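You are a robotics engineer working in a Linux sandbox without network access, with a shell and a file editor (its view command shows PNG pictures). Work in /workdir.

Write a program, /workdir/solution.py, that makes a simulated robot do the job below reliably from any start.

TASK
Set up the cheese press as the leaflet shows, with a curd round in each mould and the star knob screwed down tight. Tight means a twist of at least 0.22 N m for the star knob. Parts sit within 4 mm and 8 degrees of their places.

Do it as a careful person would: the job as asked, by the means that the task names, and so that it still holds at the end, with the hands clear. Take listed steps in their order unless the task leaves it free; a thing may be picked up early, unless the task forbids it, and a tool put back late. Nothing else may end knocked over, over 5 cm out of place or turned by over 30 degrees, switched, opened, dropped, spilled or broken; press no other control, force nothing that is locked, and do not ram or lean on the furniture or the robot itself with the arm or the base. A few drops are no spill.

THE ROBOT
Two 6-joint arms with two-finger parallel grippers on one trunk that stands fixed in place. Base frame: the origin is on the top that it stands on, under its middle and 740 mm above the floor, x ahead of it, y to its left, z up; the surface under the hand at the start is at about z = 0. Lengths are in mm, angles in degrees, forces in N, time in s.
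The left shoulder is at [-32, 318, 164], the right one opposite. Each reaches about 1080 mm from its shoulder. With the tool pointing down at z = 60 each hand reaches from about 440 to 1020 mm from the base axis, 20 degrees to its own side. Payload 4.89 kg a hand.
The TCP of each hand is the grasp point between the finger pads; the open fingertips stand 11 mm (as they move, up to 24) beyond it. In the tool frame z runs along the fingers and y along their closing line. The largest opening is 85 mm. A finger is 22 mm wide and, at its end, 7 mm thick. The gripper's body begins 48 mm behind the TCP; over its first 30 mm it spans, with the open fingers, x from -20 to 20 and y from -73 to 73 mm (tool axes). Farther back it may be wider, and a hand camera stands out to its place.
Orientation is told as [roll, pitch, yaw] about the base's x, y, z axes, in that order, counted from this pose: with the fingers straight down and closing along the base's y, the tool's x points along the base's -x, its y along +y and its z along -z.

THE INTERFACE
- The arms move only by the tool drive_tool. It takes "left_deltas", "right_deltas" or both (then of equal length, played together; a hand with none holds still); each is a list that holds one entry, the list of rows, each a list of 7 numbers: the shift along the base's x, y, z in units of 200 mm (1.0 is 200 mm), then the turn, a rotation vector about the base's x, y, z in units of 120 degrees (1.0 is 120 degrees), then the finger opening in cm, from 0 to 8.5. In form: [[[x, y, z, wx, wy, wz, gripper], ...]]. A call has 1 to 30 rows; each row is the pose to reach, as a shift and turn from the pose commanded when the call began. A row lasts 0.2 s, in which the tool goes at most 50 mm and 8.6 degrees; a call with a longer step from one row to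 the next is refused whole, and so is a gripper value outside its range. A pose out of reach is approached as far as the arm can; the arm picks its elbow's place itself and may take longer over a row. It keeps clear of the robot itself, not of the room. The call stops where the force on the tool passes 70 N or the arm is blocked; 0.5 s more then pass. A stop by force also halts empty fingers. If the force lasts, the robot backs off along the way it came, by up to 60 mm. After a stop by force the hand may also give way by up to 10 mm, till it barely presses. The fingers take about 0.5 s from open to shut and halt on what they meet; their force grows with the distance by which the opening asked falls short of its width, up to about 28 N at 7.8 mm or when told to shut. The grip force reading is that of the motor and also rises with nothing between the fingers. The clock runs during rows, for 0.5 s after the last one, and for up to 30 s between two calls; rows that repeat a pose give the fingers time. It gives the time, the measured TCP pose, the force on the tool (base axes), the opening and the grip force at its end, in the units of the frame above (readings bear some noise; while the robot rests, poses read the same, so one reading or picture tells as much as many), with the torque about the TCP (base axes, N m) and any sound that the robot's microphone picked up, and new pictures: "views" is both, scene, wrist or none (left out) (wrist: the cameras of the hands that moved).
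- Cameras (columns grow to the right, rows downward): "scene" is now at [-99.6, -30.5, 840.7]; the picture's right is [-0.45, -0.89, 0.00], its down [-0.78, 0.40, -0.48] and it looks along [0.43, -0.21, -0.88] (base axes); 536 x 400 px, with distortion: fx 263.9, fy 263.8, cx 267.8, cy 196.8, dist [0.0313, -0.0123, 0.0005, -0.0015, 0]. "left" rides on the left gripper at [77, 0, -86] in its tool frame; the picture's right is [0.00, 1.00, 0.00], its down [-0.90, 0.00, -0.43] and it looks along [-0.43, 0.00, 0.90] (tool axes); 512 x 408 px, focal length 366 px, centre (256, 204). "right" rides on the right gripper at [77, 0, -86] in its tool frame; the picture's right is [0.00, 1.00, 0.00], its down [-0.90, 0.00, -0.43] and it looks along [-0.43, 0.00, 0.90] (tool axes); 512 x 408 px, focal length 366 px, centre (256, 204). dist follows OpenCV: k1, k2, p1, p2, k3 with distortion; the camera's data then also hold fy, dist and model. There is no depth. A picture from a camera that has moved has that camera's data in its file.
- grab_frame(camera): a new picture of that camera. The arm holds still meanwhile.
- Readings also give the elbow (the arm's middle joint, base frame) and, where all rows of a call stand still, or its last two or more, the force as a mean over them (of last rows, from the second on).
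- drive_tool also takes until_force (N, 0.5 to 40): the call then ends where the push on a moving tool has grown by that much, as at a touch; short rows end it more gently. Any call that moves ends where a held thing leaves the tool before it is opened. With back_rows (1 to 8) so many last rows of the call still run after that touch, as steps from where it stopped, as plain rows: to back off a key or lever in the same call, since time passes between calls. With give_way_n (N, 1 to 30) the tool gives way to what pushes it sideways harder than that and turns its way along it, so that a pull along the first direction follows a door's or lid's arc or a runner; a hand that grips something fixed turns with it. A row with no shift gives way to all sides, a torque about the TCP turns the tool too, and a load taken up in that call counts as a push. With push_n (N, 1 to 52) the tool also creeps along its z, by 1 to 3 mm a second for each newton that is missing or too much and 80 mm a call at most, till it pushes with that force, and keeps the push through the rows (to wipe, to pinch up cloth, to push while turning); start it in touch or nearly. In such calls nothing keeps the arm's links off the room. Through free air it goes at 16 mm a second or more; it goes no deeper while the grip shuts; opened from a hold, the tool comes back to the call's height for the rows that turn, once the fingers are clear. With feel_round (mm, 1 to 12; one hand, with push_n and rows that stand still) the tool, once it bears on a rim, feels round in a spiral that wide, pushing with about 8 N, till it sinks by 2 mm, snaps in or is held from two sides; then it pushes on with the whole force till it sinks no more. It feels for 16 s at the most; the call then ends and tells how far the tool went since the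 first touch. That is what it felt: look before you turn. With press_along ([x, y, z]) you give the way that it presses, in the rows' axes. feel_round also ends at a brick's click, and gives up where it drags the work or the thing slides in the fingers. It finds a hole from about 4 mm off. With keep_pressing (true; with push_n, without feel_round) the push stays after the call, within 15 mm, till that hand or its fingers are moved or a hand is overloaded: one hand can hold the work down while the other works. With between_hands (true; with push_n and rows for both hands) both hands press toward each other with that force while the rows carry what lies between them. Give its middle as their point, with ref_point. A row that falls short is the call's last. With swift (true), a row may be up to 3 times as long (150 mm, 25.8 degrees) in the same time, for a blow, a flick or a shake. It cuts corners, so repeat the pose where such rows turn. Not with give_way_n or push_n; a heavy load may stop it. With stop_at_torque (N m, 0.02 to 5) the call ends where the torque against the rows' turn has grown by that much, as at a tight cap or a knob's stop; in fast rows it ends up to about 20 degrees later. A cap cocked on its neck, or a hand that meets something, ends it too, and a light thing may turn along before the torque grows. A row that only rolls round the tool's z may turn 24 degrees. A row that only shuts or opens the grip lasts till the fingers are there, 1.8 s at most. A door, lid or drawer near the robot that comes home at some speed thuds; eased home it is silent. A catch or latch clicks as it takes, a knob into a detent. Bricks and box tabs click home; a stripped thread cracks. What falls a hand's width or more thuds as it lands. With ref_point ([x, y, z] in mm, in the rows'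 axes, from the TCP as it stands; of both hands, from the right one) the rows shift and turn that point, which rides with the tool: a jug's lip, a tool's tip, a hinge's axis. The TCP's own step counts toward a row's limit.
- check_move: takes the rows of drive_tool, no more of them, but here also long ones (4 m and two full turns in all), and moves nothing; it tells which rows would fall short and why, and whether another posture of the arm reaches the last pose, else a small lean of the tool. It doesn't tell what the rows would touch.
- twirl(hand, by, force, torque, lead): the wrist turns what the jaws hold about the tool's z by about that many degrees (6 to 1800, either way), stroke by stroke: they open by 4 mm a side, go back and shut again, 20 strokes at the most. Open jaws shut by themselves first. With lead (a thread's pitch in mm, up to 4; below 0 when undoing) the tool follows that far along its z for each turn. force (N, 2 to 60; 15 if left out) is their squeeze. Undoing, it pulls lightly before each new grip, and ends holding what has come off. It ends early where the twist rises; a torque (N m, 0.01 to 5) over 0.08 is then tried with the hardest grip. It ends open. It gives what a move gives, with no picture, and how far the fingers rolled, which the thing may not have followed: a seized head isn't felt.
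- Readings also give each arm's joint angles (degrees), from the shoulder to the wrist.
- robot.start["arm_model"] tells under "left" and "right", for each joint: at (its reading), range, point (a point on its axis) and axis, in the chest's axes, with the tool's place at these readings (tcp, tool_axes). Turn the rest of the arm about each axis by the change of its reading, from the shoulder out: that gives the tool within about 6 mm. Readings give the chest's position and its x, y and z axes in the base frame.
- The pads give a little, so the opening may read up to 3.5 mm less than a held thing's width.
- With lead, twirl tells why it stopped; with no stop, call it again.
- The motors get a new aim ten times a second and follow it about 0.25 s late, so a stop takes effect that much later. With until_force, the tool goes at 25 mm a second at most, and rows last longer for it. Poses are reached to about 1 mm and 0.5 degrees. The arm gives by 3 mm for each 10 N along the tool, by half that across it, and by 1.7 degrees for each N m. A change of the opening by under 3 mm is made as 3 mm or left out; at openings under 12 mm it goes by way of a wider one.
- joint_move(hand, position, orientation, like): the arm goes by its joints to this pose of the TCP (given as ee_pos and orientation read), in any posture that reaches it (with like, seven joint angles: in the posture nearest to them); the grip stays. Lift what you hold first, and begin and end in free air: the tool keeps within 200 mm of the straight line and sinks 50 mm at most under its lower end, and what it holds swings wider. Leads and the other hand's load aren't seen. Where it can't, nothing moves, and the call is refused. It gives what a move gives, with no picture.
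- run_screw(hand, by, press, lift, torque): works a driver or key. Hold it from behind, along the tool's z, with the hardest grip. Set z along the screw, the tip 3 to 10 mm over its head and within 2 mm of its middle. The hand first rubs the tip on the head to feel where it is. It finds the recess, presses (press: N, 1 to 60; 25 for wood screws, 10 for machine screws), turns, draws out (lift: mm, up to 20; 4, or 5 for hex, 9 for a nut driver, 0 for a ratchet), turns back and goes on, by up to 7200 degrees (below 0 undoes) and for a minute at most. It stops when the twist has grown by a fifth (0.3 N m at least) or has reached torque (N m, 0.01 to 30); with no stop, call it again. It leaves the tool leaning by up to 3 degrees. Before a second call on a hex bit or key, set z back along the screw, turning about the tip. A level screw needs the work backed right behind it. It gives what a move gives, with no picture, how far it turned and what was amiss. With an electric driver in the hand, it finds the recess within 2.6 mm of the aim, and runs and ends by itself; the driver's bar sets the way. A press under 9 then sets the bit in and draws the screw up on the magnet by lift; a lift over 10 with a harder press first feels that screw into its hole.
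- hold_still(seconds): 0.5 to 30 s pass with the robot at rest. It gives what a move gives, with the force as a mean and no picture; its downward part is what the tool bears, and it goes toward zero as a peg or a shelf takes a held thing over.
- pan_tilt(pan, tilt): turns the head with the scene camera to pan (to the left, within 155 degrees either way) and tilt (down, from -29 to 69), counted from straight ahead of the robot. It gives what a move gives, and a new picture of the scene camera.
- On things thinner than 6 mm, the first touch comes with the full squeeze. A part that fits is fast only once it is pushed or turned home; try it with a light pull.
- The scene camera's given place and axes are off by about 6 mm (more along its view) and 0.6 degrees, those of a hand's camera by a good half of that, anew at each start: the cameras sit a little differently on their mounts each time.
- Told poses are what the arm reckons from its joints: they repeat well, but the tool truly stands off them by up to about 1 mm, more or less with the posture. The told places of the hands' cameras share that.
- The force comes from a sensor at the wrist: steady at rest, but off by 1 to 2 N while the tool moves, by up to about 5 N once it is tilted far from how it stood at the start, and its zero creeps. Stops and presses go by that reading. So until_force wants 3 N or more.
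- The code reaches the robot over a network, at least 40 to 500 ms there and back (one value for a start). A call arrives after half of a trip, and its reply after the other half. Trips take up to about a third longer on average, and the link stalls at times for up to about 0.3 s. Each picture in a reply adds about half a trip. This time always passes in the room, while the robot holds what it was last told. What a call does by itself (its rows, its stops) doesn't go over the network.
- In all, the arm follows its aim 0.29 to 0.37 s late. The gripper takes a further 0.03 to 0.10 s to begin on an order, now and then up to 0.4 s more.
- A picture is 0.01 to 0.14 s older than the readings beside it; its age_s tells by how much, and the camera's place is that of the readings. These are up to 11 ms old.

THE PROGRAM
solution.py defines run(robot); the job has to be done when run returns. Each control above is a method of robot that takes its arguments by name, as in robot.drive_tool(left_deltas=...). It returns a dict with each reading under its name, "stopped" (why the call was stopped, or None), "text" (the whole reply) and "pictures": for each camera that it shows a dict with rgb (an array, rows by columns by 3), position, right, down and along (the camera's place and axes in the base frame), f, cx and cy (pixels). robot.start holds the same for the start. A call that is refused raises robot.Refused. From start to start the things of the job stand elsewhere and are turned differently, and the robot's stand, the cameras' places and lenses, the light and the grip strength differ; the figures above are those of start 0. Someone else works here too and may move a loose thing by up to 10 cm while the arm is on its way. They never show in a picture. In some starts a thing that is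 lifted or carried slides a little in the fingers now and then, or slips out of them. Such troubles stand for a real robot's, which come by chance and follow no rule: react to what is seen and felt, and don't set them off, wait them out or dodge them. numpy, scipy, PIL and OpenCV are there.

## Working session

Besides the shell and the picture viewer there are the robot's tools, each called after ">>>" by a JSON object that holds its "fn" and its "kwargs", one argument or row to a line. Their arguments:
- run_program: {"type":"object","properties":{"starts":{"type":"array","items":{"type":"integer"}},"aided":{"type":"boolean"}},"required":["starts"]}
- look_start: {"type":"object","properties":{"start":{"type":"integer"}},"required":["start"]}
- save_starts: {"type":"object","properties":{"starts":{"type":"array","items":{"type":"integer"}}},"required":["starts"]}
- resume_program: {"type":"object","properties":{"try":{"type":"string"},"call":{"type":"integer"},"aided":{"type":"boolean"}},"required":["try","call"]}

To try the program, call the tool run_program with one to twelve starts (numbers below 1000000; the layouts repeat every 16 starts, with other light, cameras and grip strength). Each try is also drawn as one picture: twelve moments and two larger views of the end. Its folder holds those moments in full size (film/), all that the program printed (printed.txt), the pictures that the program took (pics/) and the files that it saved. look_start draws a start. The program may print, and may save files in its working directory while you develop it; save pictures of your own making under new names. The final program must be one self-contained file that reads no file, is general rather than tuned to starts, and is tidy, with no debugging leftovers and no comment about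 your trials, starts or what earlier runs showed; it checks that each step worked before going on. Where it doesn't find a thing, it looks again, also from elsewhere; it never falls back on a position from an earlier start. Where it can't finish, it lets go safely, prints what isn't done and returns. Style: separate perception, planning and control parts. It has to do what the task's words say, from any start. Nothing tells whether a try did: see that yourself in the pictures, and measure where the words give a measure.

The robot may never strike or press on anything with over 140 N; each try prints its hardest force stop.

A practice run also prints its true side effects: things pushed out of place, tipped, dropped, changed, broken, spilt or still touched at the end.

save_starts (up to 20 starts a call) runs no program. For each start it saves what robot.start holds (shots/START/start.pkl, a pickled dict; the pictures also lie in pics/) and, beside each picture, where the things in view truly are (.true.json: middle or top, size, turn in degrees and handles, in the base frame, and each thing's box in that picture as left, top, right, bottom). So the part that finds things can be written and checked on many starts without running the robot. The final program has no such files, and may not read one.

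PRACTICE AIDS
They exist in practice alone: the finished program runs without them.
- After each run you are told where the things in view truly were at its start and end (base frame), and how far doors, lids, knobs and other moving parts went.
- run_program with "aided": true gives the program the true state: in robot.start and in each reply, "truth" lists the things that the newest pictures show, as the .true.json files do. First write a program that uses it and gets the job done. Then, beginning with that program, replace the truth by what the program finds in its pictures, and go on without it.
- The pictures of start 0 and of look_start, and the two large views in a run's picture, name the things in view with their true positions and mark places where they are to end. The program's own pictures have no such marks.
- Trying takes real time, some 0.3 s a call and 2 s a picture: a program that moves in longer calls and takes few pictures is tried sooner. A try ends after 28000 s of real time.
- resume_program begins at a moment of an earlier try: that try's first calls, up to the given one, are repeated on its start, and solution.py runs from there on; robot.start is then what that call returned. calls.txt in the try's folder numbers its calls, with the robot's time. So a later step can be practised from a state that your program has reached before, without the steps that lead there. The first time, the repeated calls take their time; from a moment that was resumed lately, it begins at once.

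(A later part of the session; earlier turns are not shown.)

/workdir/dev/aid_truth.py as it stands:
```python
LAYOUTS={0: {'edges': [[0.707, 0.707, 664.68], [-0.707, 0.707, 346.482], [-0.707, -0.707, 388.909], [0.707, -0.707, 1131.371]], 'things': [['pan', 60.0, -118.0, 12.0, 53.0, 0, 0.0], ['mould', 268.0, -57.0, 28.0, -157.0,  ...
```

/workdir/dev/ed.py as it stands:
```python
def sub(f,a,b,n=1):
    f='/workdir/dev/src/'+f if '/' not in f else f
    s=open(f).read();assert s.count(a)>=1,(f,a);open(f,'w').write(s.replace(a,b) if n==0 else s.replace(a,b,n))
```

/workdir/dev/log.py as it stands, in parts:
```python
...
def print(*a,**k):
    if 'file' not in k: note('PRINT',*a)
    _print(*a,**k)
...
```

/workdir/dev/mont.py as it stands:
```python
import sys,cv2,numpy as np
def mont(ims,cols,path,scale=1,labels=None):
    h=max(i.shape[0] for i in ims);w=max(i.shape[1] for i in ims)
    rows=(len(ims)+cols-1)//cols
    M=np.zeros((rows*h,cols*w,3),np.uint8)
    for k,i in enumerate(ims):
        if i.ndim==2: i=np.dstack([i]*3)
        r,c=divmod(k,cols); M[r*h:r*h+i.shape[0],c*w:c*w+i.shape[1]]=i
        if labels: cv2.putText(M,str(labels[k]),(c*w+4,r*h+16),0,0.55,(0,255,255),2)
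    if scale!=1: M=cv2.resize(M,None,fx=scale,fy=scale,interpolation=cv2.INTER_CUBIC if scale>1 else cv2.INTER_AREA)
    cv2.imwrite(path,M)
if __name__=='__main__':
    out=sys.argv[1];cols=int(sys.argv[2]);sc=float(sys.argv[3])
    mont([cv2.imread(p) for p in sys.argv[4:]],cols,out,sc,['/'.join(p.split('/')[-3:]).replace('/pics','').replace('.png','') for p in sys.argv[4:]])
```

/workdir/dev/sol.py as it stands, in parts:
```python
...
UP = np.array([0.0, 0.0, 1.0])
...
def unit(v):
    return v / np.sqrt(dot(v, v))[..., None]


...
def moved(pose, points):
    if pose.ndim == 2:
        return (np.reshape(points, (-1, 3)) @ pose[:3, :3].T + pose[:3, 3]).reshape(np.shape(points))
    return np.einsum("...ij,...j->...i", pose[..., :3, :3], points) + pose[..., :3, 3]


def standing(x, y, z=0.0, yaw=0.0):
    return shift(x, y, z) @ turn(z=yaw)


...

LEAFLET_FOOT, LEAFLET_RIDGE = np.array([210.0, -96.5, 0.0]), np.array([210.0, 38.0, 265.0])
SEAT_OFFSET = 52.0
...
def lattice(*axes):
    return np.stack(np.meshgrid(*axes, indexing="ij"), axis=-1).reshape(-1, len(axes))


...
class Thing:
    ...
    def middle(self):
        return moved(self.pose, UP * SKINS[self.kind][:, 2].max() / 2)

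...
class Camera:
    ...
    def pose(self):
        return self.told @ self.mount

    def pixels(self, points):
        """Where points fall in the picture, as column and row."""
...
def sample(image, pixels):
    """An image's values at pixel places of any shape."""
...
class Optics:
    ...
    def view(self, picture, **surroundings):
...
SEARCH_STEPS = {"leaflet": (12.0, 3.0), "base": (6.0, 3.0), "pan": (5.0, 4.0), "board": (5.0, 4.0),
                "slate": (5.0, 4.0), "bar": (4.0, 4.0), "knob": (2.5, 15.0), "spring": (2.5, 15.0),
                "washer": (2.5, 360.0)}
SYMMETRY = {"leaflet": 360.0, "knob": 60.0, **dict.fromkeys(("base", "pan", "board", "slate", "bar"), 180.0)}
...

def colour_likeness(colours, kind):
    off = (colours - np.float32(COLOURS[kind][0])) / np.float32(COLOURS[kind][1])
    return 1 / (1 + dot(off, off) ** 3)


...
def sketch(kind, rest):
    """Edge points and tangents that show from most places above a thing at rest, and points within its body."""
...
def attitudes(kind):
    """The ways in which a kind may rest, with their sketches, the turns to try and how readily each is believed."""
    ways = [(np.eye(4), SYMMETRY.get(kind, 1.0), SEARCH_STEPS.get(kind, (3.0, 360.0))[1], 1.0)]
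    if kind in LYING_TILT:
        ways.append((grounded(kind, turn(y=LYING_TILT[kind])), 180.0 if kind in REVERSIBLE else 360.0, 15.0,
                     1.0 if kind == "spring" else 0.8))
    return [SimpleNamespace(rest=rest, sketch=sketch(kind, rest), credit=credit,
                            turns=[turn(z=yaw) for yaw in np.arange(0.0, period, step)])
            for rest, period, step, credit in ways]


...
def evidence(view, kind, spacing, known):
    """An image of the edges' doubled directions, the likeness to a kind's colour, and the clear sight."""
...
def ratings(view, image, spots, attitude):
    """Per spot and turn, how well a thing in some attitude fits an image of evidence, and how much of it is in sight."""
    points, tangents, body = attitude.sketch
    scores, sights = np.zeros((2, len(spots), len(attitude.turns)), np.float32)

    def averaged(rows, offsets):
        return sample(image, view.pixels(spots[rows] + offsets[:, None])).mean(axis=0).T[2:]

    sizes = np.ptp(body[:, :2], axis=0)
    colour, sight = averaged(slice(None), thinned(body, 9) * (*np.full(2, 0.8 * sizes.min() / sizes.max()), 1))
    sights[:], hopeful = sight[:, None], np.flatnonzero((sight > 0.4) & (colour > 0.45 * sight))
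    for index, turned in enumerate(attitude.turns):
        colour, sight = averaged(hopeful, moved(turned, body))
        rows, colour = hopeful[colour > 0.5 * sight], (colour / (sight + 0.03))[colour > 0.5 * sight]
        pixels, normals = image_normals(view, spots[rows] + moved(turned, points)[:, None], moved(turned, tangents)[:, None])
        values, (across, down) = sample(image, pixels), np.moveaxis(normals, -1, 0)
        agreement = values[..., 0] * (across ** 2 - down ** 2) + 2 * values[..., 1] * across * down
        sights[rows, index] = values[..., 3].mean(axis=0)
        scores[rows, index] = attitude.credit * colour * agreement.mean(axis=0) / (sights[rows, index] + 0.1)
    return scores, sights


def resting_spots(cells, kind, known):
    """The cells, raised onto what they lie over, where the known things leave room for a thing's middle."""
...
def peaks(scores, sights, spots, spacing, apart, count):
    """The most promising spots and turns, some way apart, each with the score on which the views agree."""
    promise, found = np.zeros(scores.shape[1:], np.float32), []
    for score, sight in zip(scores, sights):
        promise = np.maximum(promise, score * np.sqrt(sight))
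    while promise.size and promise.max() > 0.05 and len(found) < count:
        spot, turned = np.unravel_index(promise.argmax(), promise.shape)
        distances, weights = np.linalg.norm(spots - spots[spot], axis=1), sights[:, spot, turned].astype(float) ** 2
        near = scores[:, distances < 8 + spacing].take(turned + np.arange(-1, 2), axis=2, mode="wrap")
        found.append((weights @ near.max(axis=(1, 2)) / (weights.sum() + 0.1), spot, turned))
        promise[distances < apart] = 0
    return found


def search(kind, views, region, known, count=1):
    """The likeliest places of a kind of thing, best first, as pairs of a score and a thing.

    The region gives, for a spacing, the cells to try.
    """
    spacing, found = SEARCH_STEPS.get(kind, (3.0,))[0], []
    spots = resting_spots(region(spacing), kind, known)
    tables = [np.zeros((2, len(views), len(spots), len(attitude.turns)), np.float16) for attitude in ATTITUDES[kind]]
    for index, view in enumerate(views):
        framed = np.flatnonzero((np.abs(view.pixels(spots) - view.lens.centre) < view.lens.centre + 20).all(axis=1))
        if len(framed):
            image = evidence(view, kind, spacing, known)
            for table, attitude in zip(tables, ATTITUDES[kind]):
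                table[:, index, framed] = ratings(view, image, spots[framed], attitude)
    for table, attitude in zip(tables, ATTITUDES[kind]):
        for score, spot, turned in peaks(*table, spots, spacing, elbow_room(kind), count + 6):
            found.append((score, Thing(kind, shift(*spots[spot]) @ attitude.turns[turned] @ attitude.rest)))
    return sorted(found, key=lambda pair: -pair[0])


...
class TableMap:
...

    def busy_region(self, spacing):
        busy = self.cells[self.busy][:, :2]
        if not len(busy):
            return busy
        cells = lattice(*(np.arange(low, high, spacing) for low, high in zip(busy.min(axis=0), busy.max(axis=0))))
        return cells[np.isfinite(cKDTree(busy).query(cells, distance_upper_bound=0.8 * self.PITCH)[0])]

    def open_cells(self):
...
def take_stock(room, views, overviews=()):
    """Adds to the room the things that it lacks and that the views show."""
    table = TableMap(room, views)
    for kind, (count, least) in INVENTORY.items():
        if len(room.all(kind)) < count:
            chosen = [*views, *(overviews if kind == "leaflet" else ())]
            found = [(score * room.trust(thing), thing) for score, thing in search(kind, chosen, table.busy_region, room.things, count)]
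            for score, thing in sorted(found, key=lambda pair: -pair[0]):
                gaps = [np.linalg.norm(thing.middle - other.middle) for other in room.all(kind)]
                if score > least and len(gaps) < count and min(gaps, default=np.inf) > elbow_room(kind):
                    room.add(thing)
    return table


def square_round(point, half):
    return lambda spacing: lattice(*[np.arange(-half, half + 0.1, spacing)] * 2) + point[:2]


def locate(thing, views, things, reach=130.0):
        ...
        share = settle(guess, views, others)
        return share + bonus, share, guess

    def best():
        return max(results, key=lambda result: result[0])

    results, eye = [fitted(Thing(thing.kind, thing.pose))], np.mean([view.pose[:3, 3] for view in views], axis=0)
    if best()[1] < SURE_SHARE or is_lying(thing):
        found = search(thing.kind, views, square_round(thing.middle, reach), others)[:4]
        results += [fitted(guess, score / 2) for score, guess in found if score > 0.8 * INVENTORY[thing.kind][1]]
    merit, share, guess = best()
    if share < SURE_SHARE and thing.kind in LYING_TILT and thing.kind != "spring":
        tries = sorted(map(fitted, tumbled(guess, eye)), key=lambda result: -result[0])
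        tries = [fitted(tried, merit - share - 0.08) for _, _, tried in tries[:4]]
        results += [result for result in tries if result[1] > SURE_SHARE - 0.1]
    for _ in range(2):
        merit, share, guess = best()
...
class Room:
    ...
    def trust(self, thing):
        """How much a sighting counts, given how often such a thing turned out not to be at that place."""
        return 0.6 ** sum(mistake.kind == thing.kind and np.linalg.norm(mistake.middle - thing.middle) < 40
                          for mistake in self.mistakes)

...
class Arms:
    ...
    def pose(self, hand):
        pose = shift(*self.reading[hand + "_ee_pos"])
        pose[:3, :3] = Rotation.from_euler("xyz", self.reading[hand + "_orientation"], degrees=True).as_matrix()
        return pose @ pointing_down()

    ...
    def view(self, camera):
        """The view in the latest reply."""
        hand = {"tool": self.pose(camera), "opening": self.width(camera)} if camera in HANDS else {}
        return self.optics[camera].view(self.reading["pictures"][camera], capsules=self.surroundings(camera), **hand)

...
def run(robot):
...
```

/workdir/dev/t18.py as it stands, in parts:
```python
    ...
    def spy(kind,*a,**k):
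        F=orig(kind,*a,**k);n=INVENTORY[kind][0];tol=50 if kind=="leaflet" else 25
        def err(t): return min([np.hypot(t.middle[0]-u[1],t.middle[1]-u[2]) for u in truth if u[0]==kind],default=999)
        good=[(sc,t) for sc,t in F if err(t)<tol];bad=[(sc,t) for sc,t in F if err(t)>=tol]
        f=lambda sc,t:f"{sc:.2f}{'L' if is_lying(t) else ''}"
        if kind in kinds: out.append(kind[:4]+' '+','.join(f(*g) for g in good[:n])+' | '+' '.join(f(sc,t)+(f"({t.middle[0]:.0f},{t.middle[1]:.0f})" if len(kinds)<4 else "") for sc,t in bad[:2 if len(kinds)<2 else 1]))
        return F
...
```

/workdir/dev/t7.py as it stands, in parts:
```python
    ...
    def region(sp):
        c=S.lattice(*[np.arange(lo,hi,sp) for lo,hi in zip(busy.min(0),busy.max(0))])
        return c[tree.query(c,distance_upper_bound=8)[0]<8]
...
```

```bash
cd /workdir/dev; export OMP_NUM_THREADS=1 OPENBLAS_NUM_THREADS=1
python3 - <<'E'
from ed import sub
sub('05_shapes.py','np.array([210.0, -96.5, 0.0]), np.array([210.0, 38.0, 265.0])','np.array([210.0, -98.0, 0.0]), np.array([210.0, 56.0, 265.0])')
sub('14_search.py','''    return [SimpleNamespace(rest=rest, sketch=sketch(kind, rest), credit=credit,
''','''    front = unit(np.cross((1, 0, 0), LEAFLET_RIDGE - LEAFLET_FOOT)) if kind == "leaflet" else UP
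    return [SimpleNamespace(rest=rest, sketch=sketch(kind, rest), front=front, credit=credit,
''')
sub('14_search.py','''        scores[rows, index] = attitude.credit * colour * agreement.mean(axis=0) / (sights[rows, index] + 0.1)
''','''        scores[rows, index] = attitude.credit * colour * agreement.mean(axis=0) / (sights[rows, index] + 0.1)
        sights[:, index] *= (view.pose[:3, 3] - spots - moved(turned, body[0])) @ moved(turned, attitude.front) > 30
''')
E
python3 build.py log.py; python3 build.py -o sol.py; ls ../runs | tr '\n' ' '; 
(K=leaflet,spring python3 t18.py $(cd ../runs; ls -d 021_* | grep -v png| head -6) > /tmp/a.txt 2>&1 &  K=leaflet,spring python3 t18.py $(cd ../runs; ls -d 021_* | grep -v png| tail -6) > /tmp/b.txt 2>&1; wait); cat /tmp/a.txt /tmp/b.txt
```

```text
002_start8 003_start8 004_start8 005_start8 006_start8 007_start8 008_start8 009_start0 009_start11 009_start5 009_start8 010_start1 010_start10 010_start12 010_start13 010_start14 010_start15 010_start2 010_start3 010_start4 010_start6 010_start7 010_start9 011_start10 011_start15 011_start8 012_start13 012_start14 012_start2 012_start8 013_start11 013_start13 013_start2 013_start4 013_start5 013_start8 014_start11 015_start11 016_start8 017_start8 018_start8 019_start0 019_start1 019_start10 019_start14 019_start3 019_start4 020_start14 021_start12 021_start13 021_start15 021_start17 021_start2 021_start20 021_start27 021_start5 021_start6 021_start7 021_start8 021_start9 022_start9 023_start9 024_start9 025_start9 026_start9 027_start9 028_start9 029_start8 030_start9 031_start7 032_start27 033_start9 034_start27 035_start27 036_start9 021_start12  19  24s  leaf 0.61 | 0.29(736,118)  spri 0.22 |   [682.0, 102.0]
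021_start13  21  25s  leaf 0.61 | 0.27(700,-60)  spri 0.17 |   [666.0, -4.0]
021_start15  20  21s  leaf 0.60 | 0.29(546,92)  spri 0.31 |   [520.0, 146.0]
021_start17  19  21s  leaf 0.60 | 0.30(652,188)  spri 0.17 |   [558.0, 143.0]
021_start2  19  23s  leaf 0.58 | 0.30(820,116)  spri 0.38 |   [592.0, 103.0]
021_start20  21  26s  leaf 0.62 | 0.27(664,-72)  spri 0.26 |   [609.0, 33.0]
021_start27  22  29s  leaf 0.58 | 0.28(734,-56)  spri 0.31 |   [680.0, -50.0]
Traceback (most recent call last):
  File "/workdir/dev/t18.py", line 10, in <module>
    L=snap.log(run);first=min([l['n'] for l in L if l['things']],default=1e9)
  File "/workdir/dev/snap.py", line 5, in log
    def log(run): return pickle.load(open(f'/workdir/runs/{run}/log.pkl','rb'))
                                     ~~~~^^^^^^^^^^^^^^^^^^^^^^^^^^^^^^^^^^^^^
FileNotFoundError: [Errno 2] No such file or directory: '/workdir/runs/021_start5/log.pkl'
```

```bash
cd /workdir/dev; export OMP_NUM_THREADS=1 OPENBLAS_NUM_THREADS=1
(K=leaflet,spring python3 t18.py 021_start6 021_start7 021_start8 021_start9 013_start4 019_start0 > /tmp/a.txt 2>&1 &  K=leaflet,spring python3 t18.py 019_start1 019_start10 019_start14 019_start3 019_start4 013_start5 > /tmp/b.txt 2>&1; wait); cat /tmp/a.txt /tmp/b.txt
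(python3 t9.py 0 1 2 3 4 5 6 7 > /tmp/a.txt 2>&1 & python3 t9.py 8 9 10 11 12 13 14 15 > /tmp/b.txt 2>&1; wait); cat /tmp/a.txt /tmp/b.txt
```

```text
021_start6  21  22s  leaf 0.49 | 0.26(678,-116)  spri 0.19 |   [643.0, -59.0]
021_start7  23  22s  leaf 0.57 | 0.23(690,-48)  spri 0.33 |   [614.0, 39.0]
021_start8  19  19s  leaf 0.54 | 0.32(688,28)  spri 0.31 |   [672.0, 103.0]
021_start9  20  20s  leaf 0.56 | 0.17(640,140)  spri 0.28 | 0.04(695,-92)  [637.0, 80.0]
013_start4  21  20s  leaf 0.35 | 0.34(640,-22)  spri 0.15 |   [609.0, 33.0]
019_start0  23  21s  leaf 0.59 | 0.33(748,-104)  spri 0.32 |   [705.0, -54.0]
019_start1  21  21s  leaf 0.57 | 0.36(628,190)  spri 0.26 |   [558.0, 143.0]
019_start10  19  18s  leaf 0.51 | 0.29(868,-170)  spri 0.36 | 0.11L(50,-8)  [754.0, -12.0]
019_start14  21  20s  leaf 0.45 | 0.28(700,-24)  spri 0.30L |   [723.0, -71.0]
019_start3  22  23s  leaf 0.44 | 0.29(632,60)  spri 0.26L | 0.03(390,-398)  [567.0, 105.0]
019_start4  19  19s  leaf 0.53 | 0.31(568,108)  spri 0.16 |   [609.0, 33.0]
013_start5  21  20s  leaf 0.55 | 0.27(500,334)  spri 0.22 |   [567.0, 206.0]
0 5s pan:Lc0[30;7;52] mou:L[20;9;66] mou:L[30;9;63] cur:R[30;20;69] cur:R[12;20;65] fol:L[30;16;73] fol:R[30;20;70] bar:Lc0[30;8;63] spr:L[22;5;58] was:R[13;9;49] kno:R15[2;30;8]>L[30;18;73]
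1 4s pan:Lc0[30;7;62] mou:L[30;9;67] mou:L[30;9;63] cur:R[7;20;51] cur:R[6;20;45] fol:R[30;20;70] fol:R[30;16;69] bar:Lc0[24;8;63] spr:L[30;5;58] was:L[30;9;66] kno:R[30;18;57]
2 3s pan:Lc0[30;7;59] mou:L[30;9;67] mou:L[30;9;65] cur:R[30;20;70] cur:R15[30;20;49] fol:L[30;19;72] fol:R[30;16;70] bar:Lc0[30;8;62] spr:R[12;5;56] was:R[13;9;50] kno:R[13;18;60]
3 3s pan:Lc0[10;7;49] mou:L[30;9;68] mou:L[30;9;65] cur:R[30;20;71] cur:R[30;20;64] fol:L[30;19;72] fol:R[30;16;67] bar:Lc24[30;12;35] spr:R-45.0[3;5;10] was:R[13;9;66] kno:R[30;18;70]
4 3s pan:Lc0[30;7;58] mou:L[30;9;66] mou:L[30;9;62] cur:R[30;20;71] cur:R[12;20;57] fol:R[30;20;71] fol:R[30;16;67] bar:Lc0[7;8;54] spr:L[30;5;58] was:R[18;9;65] kno:R[4;18;55]
5 3s pan:Lc0[30;7;58] mou:L[30;9;67] mou:R-15[21;17;48] cur:L[27;20;71] cur:R[30;20;67] fol:R[30;20;71] fol:R[30;20;70] bar:Lc0[29;8;59] spr:L[24;5;59] was:L[13;9;68] kno:R[8;18;63]
6 3s pan:Lc0[26;7;44] mou:L[30;9;66] mou:L[25;9;59] cur:R[30;20;65] cur:R[7;20;59] fol:R[30;20;69] fol:L[30;16;54] bar:Lc0[30;8;64] spr:R[30;5;54] was:R[17;9;65] kno:L[16;18;72]
7 3s pan:Lc0[30;7;49] mou:L[30;9;66] mou:L[30;9;62] cur:R[30;20;71] cur:L[30;20;68] fol:L[30;19;73] fol:R[30;16;70] bar:Lc0[4s;8;39] spr:R[30;5;55] was:L[30;9;68] kno:R[30;18;65]
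8 5s pan:Lc0[12;7;60] mou:L[30;9;65] mou:R[30;9;58] cur:L[12;20;72] cur:L[22;12;71] fol:L[30;20;72] fol:L-15[10;21;55] bar:Lc0[30;8;64] spr:L[18;5;58] was:R[30;9;65] kno:L[27;18;68]
9 4s pan:Lc0[30;7;61] mou:L[30;9;66] mou:L[30;9;61] cur:R[30;20;71] cur:L[8;20;47] fol:L[30;16;74] fol:L[30;19;73] bar:Lc0[30;8;62] spr:R[30;5;52] was:L[30;9;67] kno:R[14;18;71]
10 5s pan:Rc0[30;7;56] mou:L[30;9;67] mou:L[30;9;64] cur:R[30;20;71] cur:L[9;20;63] fol:L[20;20;73] fol:R[30;20;63] bar:Lc0[18;8;66] spr:L-30[11;5;31] was:R[21;9;64] kno:L[24;18;64]
11 3s pan:Rc0[30;7;55] mou:L[30;9;65] mou:L[30;9;63] cur:L[30;20;61] cur:L[30;12;55] fol:L[30;20;71] fol:L[30;16;58] bar:Lc0[30;8;64] spr:L[17;5;58] was:L[8;9;58] kno:R[23;17;63]
12 3s pan:Lc0[30;7;45] mou:L[30;9;66] mou:L[30;9;59] cur:R[12;20;71] cur:R[12;20;69] fol:R[13;20;72] fol:L[30;16;71] bar:Lc0[22;8;65] spr:L[19;5;59] was:L[30;9;48] kno:R[30;18;69]
13 3s pan:Lc0[30;7;61] mou:L[30;9;67] mou:L[28;9;63] cur:R[12;20;68] cur:R[8;20;57] fol:L[30;16;72] fol:R[30;20;71] bar:Lc0[30;8;63] spr:R[30;5;43] was:L-15[30;9;51] kno:R[7;18;62]
14 4s pan:Lc0[30;7;58] mou:L[30;9;63] mou:R[30;9;60] cur:R[30;20;62] cur:L-15[7;12;43] fol:L[30;20;72] fol:R[30;20;71] bar:Lc0[30;8;64] spr:R-45.0[6;5;17] was:L[12;9;64] kno:R[30;18;67]
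15 3s pan:Lc0[30;7;62] mou:L[30;9;67] mou:L[30;9;63] cur:L[30;14;73] cur:R[30;20;69] fol:L[30;16;73] fol:R[30;20;70] bar:Lc0[13;8;65] spr:L[14;5;57] was:L-15[30;9;53] kno:R[27;18;70]
```

```bash
cd /workdir/dev; export OMP_NUM_THREADS=1 OPENBLAS_NUM_THREADS=1; cat t21.py; python3 t21.py 013_start4
```

```text
import sol as S,numpy as np,data,sys,snap,cv2
from sol import *
from mont import mont
np.set_printoptions(precision=2,suppress=True,linewidth=200)
ims=[]
for run in sys.argv[1:]:
    L=snap.log(run);first=min([l['n'] for l in L if l['things']],default=1e9)
    V=data.load(S,f'/workdir/runs/{run}/log.pkl',lambda l:l['n']<first);W=[v for v in V if v.cam!='scene']
    room=Room(list(snap.snaps(run).values())[0]['edges']);tm=TableMap(room,W)
    F=search('leaflet',V,tm.busy_region,[]);t=F[0][1];print(run,F[0][0],t.pose[:3,3],yaw_of(t.pose))
    A=ATTITUDES['leaflet'][0];A1=SimpleNamespace(**{**vars(A),'turns':[turn(z=yaw_of(t.pose))]})
    for v in V:
        if (np.abs(v.pixels(t.pose[None,:3,3])-v.lens.centre)<v.lens.centre+20).all():
            sc,si=ratings(v,evidence(v,'leaflet',12.,[]),t.pose[None,:3,3],A1);print('  ',v.log['n'],v.cam,sc,si)
            im=v.raw[...,::-1].copy()
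            for p in v.pixels(moved(t.pose,A.sketch[0])): cv2.circle(im,tuple(p.clip(-999,999).astype(int).tolist()),2,(0,0,255),-1)
            ims.append(cv2.resize(im,(384,300)))
mont(ims,4,'../view/a.png',1.0)
013_start4 0.34684773151034726 [628.  38.   0.] -59.99999999999999
   3 scene [[0.41]] [[0.46]]
   4 scene [[0.75]] [[0.77]]
   6 left [[0.18]] [[0.61]]
   31 left [[0.]] [[1.]]
   33 left [[0.]] [[0.11]]
   40 left [[0.]] [[0.22]]
   48 left [[0.]] [[0.11]]
   52 left [[0.11]] [[0.48]]
```

View /workdir/view/a.png

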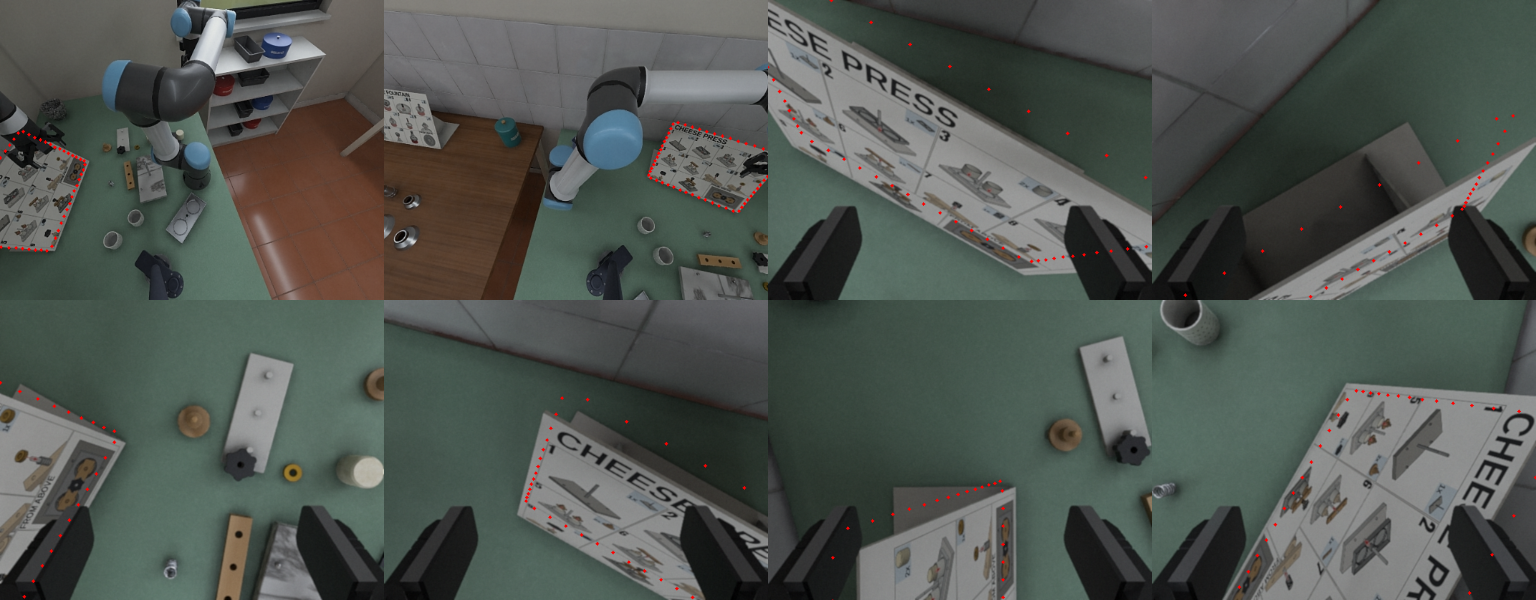

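```bash
cd /workdir/dev; export OMP_NUM_THREADS=1 OPENBLAS_NUM_THREADS=1
python3 - <<'E'
from ed import sub
sub('14_search.py','''    promise, found = np.zeros(scores.shape[1:], np.float32), []
    for score, sight in zip(scores, sights):
        promise = np.maximum(promise, score * np.sqrt(sight))
''','''    best, total, weight = np.zeros((3, *scores.shape[1:]), np.float32)
    for score, sight in zip(scores, sights):
        best, total, weight = np.maximum(best, score * np.sqrt(sight)), total + score * sight ** 2, weight + sight ** 2
    promise, found = best + 2 * total / (weight + 0.1), []
''')
s=open('t18.py').read()
s=s.replace('''        if kind in kinds: out''','''        if kind=='leaflet' and good: out.append(f'err{err(good[0][1]):.0f}')
        if kind in kinds: out''')
open('t18.py','w').write(s)
E
python3 build.py log.py; python3 build.py -o sol.py; export K=leaflet,base,pan,bar,mould,follower,curd,knob,washer,spring
(python3 t18.py 021_start6 021_start7 021_start8 021_start9 013_start4 019_start0 021_start12 021_start13 021_start15 021_start17 > /tmp/a.txt 2>&1 &  python3 t18.py 019_start1 019_start10 019_start14 019_start3 019_start4 013_start5 021_start2 021_start20 021_start27 013_start11 > /tmp/b.txt 2>&1; wait); cat /tmp/a.txt /tmp/b.txt
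```

```text
021_start6  21  25s  err3  leaf 0.49 | 0.27  base 0.61 | 0.29  pan 0.48 | 0.31  bar 0.66 | 0.26  moul 0.67,0.60 | 0.27L  foll 0.53,0.46 | 0.03L  curd 0.59,0.46 | 0.17L  knob 0.44 | 0.14  wash 0.63 |   spri 0.19 |   [643.0, -59.0]
021_start7  23  27s  err5  leaf 0.60 | 0.27  base 0.59 | 0.30  pan 0.51 | 0.25  bar 0.71 | 0.28  moul 0.68,0.68 | 0.22L  foll 0.52,0.51 | 0.10L  curd 0.53,0.40 | 0.11L  knob 0.38 | 0.09  wash 0.60 |   spri 0.33 |   [614.0, 39.0]
021_start8  19  24s  err5  leaf 0.55 | 0.32  base 0.59 | 0.35  pan 0.51 | 0.20  bar 0.66 | 0.33  moul 0.63,0.60 | 0.24L  foll 0.53,0.48 | 0.09L  curd 0.58,0.58 | 0.12  knob 0.38 | 0.23  wash 0.67 |   spri 0.31 |   [672.0, 103.0]
021_start9  20  22s  err3  leaf 0.58 | 0.26  base 0.58 | 0.35  pan 0.58 | 0.22  bar 0.61 | 0.32  moul 0.64,0.58 | 0.18  foll 0.54,0.51 |   curd 0.58,0.29 | 0.08  knob 0.38 | 0.09  wash 0.56 |   spri 0.28 | 0.04L  [637.0, 80.0]
013_start4  21  24s  err34  leaf 0.39 | 0.27  base 0.55 | 0.30  pan 0.51 | 0.23  bar 0.67 | 0.28  moul 0.67,0.66 | 0.28L  foll 0.47,0.43 | 0.11L  curd 0.57,0.55 | 0.12L  knob 0.44 | 0.09  wash 0.62 |   spri 0.15 |   [609.0, 33.0]
019_start0  23  26s  err5  leaf 0.59 | 0.33  base 0.53 | 0.30  pan 0.51 | 0.30  bar 0.63 | 0.28  moul 0.61,0.58 | 0.23  foll 0.52,0.45 |   curd 0.60,0.52 | 0.10L  knob 0.47 | 0.09  wash 0.69 |   spri 0.32 |   [705.0, -54.0]
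021_start12  19  28s  err7  leaf 0.61 | 0.29  base 0.58 | 0.30  pan 0.53 | 0.25  bar 0.65 | 0.26  moul 0.65,0.63 | 0.30  foll 0.52,0.40 | 0.08L  curd 0.64,0.64 | 0.11L  knob 0.42 | 0.09  wash 0.65 |   spri 0.22 |   [682.0, 102.0]
021_start13  21  29s  err4  leaf 0.61 | 0.28  base 0.59 | 0.27  pan 0.50 | 0.16  bar 0.63 | 0.28  moul 0.67,0.65 | 0.27L  foll 0.49,0.47 |   curd 0.60,0.47 | 0.10L  knob 0.46 | 0.10  wash 0.63 |   spri 0.17 |   [666.0, -4.0]
021_start15  20  30s  err12  leaf 0.60 | 0.29  base 0.52 | 0.28  pan 0.53 | 0.17  bar 0.72 | 0.30  moul 0.62,0.55 | 0.23L  foll 0.45,0.43 | 0.05L  curd 0.55,0.54 | 0.10L  knob 0.39 | 0.08  wash 0.75 |   spri 0.32 | 0.01L  [520.0, 146.0]
021_start17  19  25s  err4  leaf 0.60 | 0.33  base 0.59 | 0.30  pan 0.59 | 0.16  bar 0.63 | 0.31  moul 0.68,0.68 | 0.27L  foll 0.51,0.48 |   curd 0.48,0.45 | 0.17L  knob 0.36 | 0.09  wash 0.58 |   spri 0.17 |   [558.0, 143.0]
019_start1  21  24s  err10  leaf 0.57 | 0.36  base 0.51 | 0.26  pan 0.55 | 0.17  bar 0.63 | 0.32  moul 0.67,0.65 | 0.31L  foll 0.50,0.45 | 0.02L  curd 0.57,0.52 | 0.15L  knob 0.34 | 0.09  wash 0.60 |   spri 0.26 |   [558.0, 143.0]
019_start10  19  22s  err6  leaf 0.51 | 0.29  base 0.56 | 0.33  pan 0.53 | 0.15  bar 0.60 | 0.25  moul 0.55,0.53 | 0.22  foll 0.48,0.47 | 0.05L  curd 0.52,0.46 | 0.10L  knob 0.41 | 0.17  wash 0.54 |   spri 0.36 | 0.11L  [754.0, -12.0]
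019_start14  21  25s  err11  leaf 0.45 | 0.28  base 0.55 | 0.35  pan 0.56 | 0.22  bar 0.56 | 0.27  moul 0.67,0.65 | 0.28L  foll 0.46,0.42 |   curd 0.51,0.44 | 0.10L  knob 0.33 | 0.15  wash 0.64 |   spri 0.30L | 0.07L  [723.0, -71.0]
019_start3  22  26s  err19  leaf 0.47 | 0.29  base 0.54 | 0.33  pan 0.51 | 0.29  bar 0.63 | 0.30  moul 0.63,0.60 | 0.20L  foll 0.51,0.47 | 0.03  curd 0.56,0.49 | 0.11L  knob 0.36 | 0.08  wash 0.57 |   spri 0.26L | 0.03  [567.0, 105.0]
019_start4  19  20s  err19  leaf 0.53 | 0.31  base 0.55 | 0.30  pan 0.57 | 0.23  bar 0.67 | 0.30  moul 0.65,0.64 | 0.29L  foll 0.51,0.45 | 0.05L  curd 0.54,0.45 | 0.13L  knob 0.50 | 0.08  wash 0.68 |   spri 0.16 | 0.02  [609.0, 33.0]
013_start5  21  23s  err6  leaf 0.57 | 0.32  base 0.57 | 0.34  pan 0.45 | 0.19  bar 0.65 | 0.29  moul 0.63,0.62 | 0.25L  foll 0.48,0.47 |   curd 0.56,0.49 | 0.08L  knob 0.49 | 0.21  wash 0.64 |   spri 0.22 |   [567.0, 206.0]
021_start2  19  25s  err1  leaf 0.58 | 0.30  base 0.54 | 0.30  pan 0.52 | 0.17  bar 0.64 | 0.28  moul 0.66,0.55 | 0.38L  foll 0.51,0.47 |   curd 0.54,0.42 | 0.17L  knob 0.28 | 0.09  wash 0.68 |   spri 0.38 |   [592.0, 103.0]
021_start20  21  33s  err8  leaf 0.62 | 0.28  base 0.59 | 0.31  pan 0.54 | 0.21  bar 0.68 | 0.30  moul 0.67,0.59 | 0.34L  foll 0.48,0.44 |   curd 0.57,0.46 | 0.17L  knob 0.46 | 0.08  wash 0.73 |   spri 0.26 |   [609.0, 33.0]
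021_start27  22  29s  err8  leaf 0.58 | 0.28  base 0.57 | 0.29  pan 0.55 | 0.25  bar 0.66 | 0.32  moul 0.69,0.52 | 0.30L  foll 0.50,0.49 | 0.09L  curd 0.49,0.35 | 0.12L  knob 0.42 | 0.16  wash 0.66 |   spri 0.31 |   [680.0, -50.0]
013_start11  20  25s  err7  leaf 0.59 | 0.29  base 0.58 | 0.30  pan 0.51 | 0.20  bar 0.68 | 0.37  moul 0.68,0.67 | 0.26L  foll 0.53,0.48 |   curd 0.54,0.45 | 0.11L  knob 0.41 | 0.15  wash 0.68 |   spri 0.35 |   [680.0, -50.0]
```

```bash
cd /workdir/dev; export OMP_NUM_THREADS=1 OPENBLAS_NUM_THREADS=1; python3 t21.py 013_start4 019_start3; python3 - <<'E'
exec(open('aid_truth.py').read())
for i in (3,4): print([u for u in LAYOUTS[i]['things'] if u[0]=='leaflet'])
E
cat t22.py | head -40
```

```text
013_start4 0.38824052792387354 [592.  62.   0.] -59.99999999999999
   3 scene [[0.26]] [[0.47]]
   4 scene [[0.13]] [[0.82]]
   6 left [[0.41]] [[0.57]]
   31 left [[0.]] [[1.]]
   33 left [[0.]] [[0.11]]
   40 left [[0.22]] [[0.55]]
   52 left [[0.24]] [[0.52]]
019_start3 0.4738364153620828 [584.  96.   0.] -27.000000000000014
   3 scene [[0.15]] [[0.65]]
   4 scene [[0.56]] [[0.83]]
   8 left [[0.33]] [[0.48]]
   10 left [[0.]] [[0.22]]
   23 left [[0.37]] [[0.44]]
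   31 left [[0.]] [[0.11]]
   33 left [[0.]] [[0.11]]
[['leaflet', 567.0, 105.0, 133.0, -27.0, 0, 0.0]]
[['leaflet', 609.0, 33.0, 133.0, -60.0, 0, 0.0]]
import sol as S,numpy as np,data,sys,snap,cv2
from sol import *
np.set_printoptions(precision=2,suppress=True,linewidth=200)
exec(open('aid_truth.py').read())
ys,zs=np.arange(10,90,2.),np.arange(240,290,2.);R=np.zeros((len(ys),len(zs)));fy=np.arange(-130,-70,1.);Ft=np.zeros(len(fy));hx=np.arange(190,230,1.);H=np.zeros(len(hx));by=np.arange(60,140,1.);B=np.zeros(len(by))
for run in sys.argv[1:]:
    L=snap.log(run);first=min([l['n'] for l in L if l['things']],default=1e9)
    V=data.load(S,f'/workdir/runs/{run}/log.pkl',lambda l:l['n']<first)
    u=[u for u in LAYOUTS[int(run.split('start')[1])%16]['things'] if u[0]=='leaflet'][0];P=standing(u[1],u[2],0,u[4])
    for v in V:
        if v.cam=='scene': continue
        g=cv2.GaussianBlur(np.minimum(np.linalg.norm(v.colours[...,:2],axis=-1),0.2),(0,0),1.5);g=np.hypot(*np.gradient(g))
        def acc(p):
            p=moved(P,p);s=v.shows(p);return (sample(g,v.pixels(p))*s).sum(axis=-1)
        xs=np.linspace(-190,190,30)
        R+=acc(lattice(ys,zs,xs)[:,[2,0,1]].reshape(len(ys),len(zs),30,3))
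        Ft+=acc(lattice(fy,xs,[0.])[:,[1,0,2]].reshape(len(fy),30,3));B+=acc(lattice(by,xs*0.8,[3.])[:,[1,0,2]].reshape(len(by),30,3))
        t=np.linspace(0.02,0.5,15)
        for sg in(-1,1): H+=acc(np.stack(np.broadcast_arrays(sg*hx[:,None],-96.5+134*t,265*t),-1))
i,j=np.unravel_index(R.argmax(),R.shape);print('ridge',ys[i],zs[j],'foot',fy[Ft.argmax()],'half',hx[H.argmax()],'back',by[B.argmax()])
for k in range(0,len(zs),3): print(zs[k],ys[R[:,k].argmax()],R[:,k].max().round(1),end=' | ')
```

View /workdir/view/a.png

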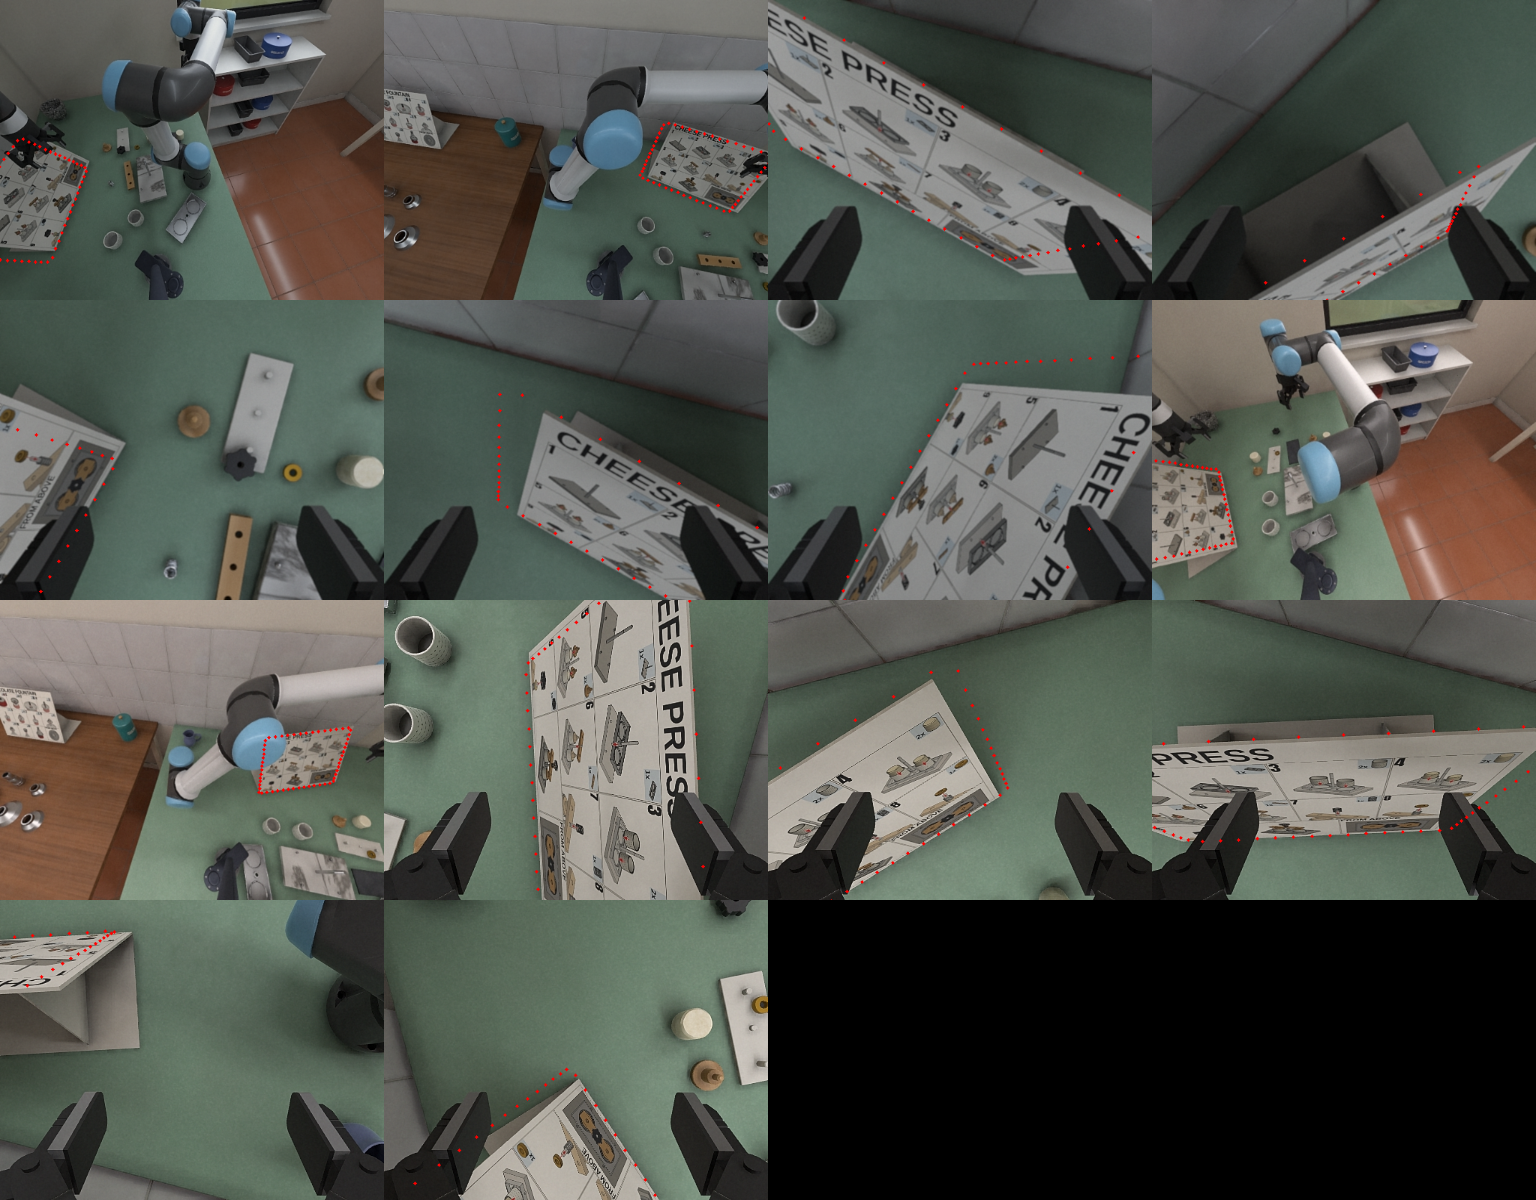

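```bash
cd /workdir/dev; export OMP_NUM_THREADS=1 OPENBLAS_NUM_THREADS=1
python3 - <<'E'
from ed import sub
sub('16_stock.py','''    def busy_region(self, spacing):
        busy = self.cells[self.busy][:, :2]
        if not len(busy):
            return busy
        cells = lattice(*(np.arange(low, high, spacing) for low, high in zip(busy.min(axis=0), busy.max(axis=0))))
        return cells[np.isfinite(cKDTree(busy).query(cells, distance_upper_bound=0.8 * self.PITCH)[0])]
''','''    def busy_region(self, kind):
        """Where the middle of a kind of thing may be. Under the leaflet's, the table may show."""
        busy, slack = self.cells[self.busy][:, :2], self.PITCH * (5.0 if kind == "leaflet" else 0.8)
        if not len(busy):
            return busy
        cells = lattice(*(np.arange(low, high, spacing_for(kind)) for low, high in zip(busy.min(0), busy.max(0))))
        return cells[np.isfinite(cKDTree(busy).query(cells, distance_upper_bound=slack)[0])]
''')
sub('16_stock.py','''            found = [(score * room.trust(thing), thing) for score, thing in search(kind, chosen, table.busy_region, room.things, count)]
''','''            found = search(kind, chosen, table.busy_region(kind), room.things, count)
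            found = [(score * room.trust(thing), thing) for score, thing in found]
''')
sub('16_stock.py','''def square_round(point, half):
    return lambda spacing: lattice(*[np.arange(-half, half + 0.1, spacing)] * 2) + point[:2]
''','''def square_round(thing, half):
    return lattice(*[np.arange(-half, half + 0.1, spacing_for(thing.kind))] * 2) + thing.middle[:2]
''')
sub('16_stock.py','square_round(thing.middle, reach)','square_round(thing, reach)')
sub('14_search.py','''def search(kind, views, region, known, count=1):
    """The likeliest places of a kind of thing, best first, as pairs of a score and a thing.

    The region gives, for a spacing, the cells to try.
    """
    spacing, found = SEARCH_STEPS.get(kind, (3.0,))[0], []
    spots = resting_spots(region(spacing), kind, known)
''','''def search(kind, views, cells, known, count=1):
    """The likeliest places of a kind of thing among some cells, best first, as pairs of a score and a thing."""
    spacing, spots, found = spacing_for(kind), resting_spots(cells, kind, known), []
''')
sub('14_search.py','''def colour_likeness(''','''def spacing_for(kind):
    return SEARCH_STEPS[kind][0]


def colour_likeness(''')
sub('14_search.py','''                "washer": (2.5, 360.0)}''','''                "washer": (2.5, 360.0), **dict.fromkeys(("mould", "curd", "follower"), (3.0, 360.0))}''')
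sub('14_search.py','SEARCH_STEPS.get(kind, (3.0, 360.0))[1]','SEARCH_STEPS[kind][1]')
E
grep -n "busy_region\|square_round" *.py | grep -v "^sol" | cut -c1-120
sed -i "s/tm.busy_region,/tm.busy_region('leaflet'),/" t21.py
python3 build.py log.py; python3 build.py -o sol.py; export K=leaflet
(python3 t18.py 013_start4 019_start3 021_start15 021_start6 > /tmp/a.txt 2>&1 &  python3 t18.py 019_start1 019_start14 019_start4 021_start20 > /tmp/b.txt 2>&1; wait); cat /tmp/a.txt /tmp/b.txt
```

```text
t11.py:28:        f=S.search('spring',[v],S.square_round(mid+0.7,40),others)
t11.py:32:    f=S.search('spring',VS,S.square_round(mid+0.7,40),[t for t in room.things if t.kind!='spring']) if VS else
t17.py:13:    for sc,t in search(kind,V,square_round(at,100),O)[:3]:
t21.py:10:    F=search('leaflet',V,tm.busy_region,[]);t=F[0][1];print(run,F[0][0],t.pose[:3,3],yaw_of(t.pose))
t7.py:5:def busy_region(views,room):
t7.py:21:    reg=busy_region(W,room);known=[];out=[];t00=time.time()
013_start4  21  25s  err25  leaf 0.37 | 0.25(664,-70) 0.25(580,422)  [609.0, 33.0]
019_start3  22  32s  err19  leaf 0.47 | 0.34(1016,60) 0.30(968,84)  [567.0, 105.0]
021_start15  20  30s  err12  leaf 0.60 | 0.29(546,92) 0.27(486,212)  [520.0, 146.0]
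021_start6  21  28s  err3  leaf 0.49 | 0.27(726,196) 0.26(678,-116)  [643.0, -59.0]
019_start1  21  27s  err10  leaf 0.57 | 0.36(628,190) 0.32(784,94)  [558.0, 143.0]
019_start14  21  24s  err11  leaf 0.45 | 0.28(700,-24) 0.25(880,36)  [723.0, -71.0]
019_start4  19  26s  err19  leaf 0.53 | 0.31(568,108) 0.30(640,-24)  [609.0, 33.0]
021_start20  21  28s  err8  leaf 0.62 | 0.28(592,324) 0.27(640,276)  [609.0, 33.0]
```

```bash
cd /workdir/dev; export OMP_NUM_THREADS=1 OPENBLAS_NUM_THREADS=1
python3 - <<'E'
s=open('t21.py').read()
s=s.replace("ims=[]","ims=[];exec(open('aid_truth.py').read())")
s=s.replace("    A=ATT","    u=[u for u in LAYOUTS[int(run.split('start')[1])%16]['things'] if u[0]=='leaflet'][0];t.pose=standing(u[1],u[2],0,u[4])\n    A=ATT")
s=s.replace("print('  ',v.log['n'],v.cam,sc,si)","E_=sample(evidence(v,'leaflet',12.,[]),v.pixels(moved(t.pose,A.sketch[2]))).mean(0);print('  ',v.log['n'],v.cam,sc,si,E_[2:])")
open('t21b.py','w').write(s)
E
python3 t21b.py 013_start4 019_start3
```

```text
013_start4 0.36808967064442777 [592.  14.   0.] -63.000000000000014
   3 scene [[0.64]] [[0.48]] [0.67 0.69]
   4 scene [[0.44]] [[0.79]] [0.73 0.9 ]
   6 left [[0.53]] [[0.6]] [0.79 0.89]
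   31 left [[0.]] [[1.]] [0.41 0.46]
   33 left [[0.]] [[0.11]] [0.2 0.2]
   40 left [[0.]] [[0.22]] [0.52 0.52]
   48 left [[0.]] [[0.11]] [0.24 0.24]
   52 left [[0.73]] [[0.5]] [0.65 0.66]
019_start3 0.4738364153620828 [584.  96.   0.] -27.000000000000014
   3 scene [[0.55]] [[0.65]] [0.74 0.84]
   4 scene [[0.31]] [[0.82]] [0.87 0.92]
   8 left [[0.56]] [[0.46]] [0.63 0.78]
   10 left [[0.]] [[0.22]] [0.33 0.39]
   23 left [[0.59]] [[0.42]] [0.57 0.6 ]
   31 left [[0.]] [[0.11]] [0.22 0.28]
   33 left [[0.]] [[0.01]] [0.22 0.26]
```

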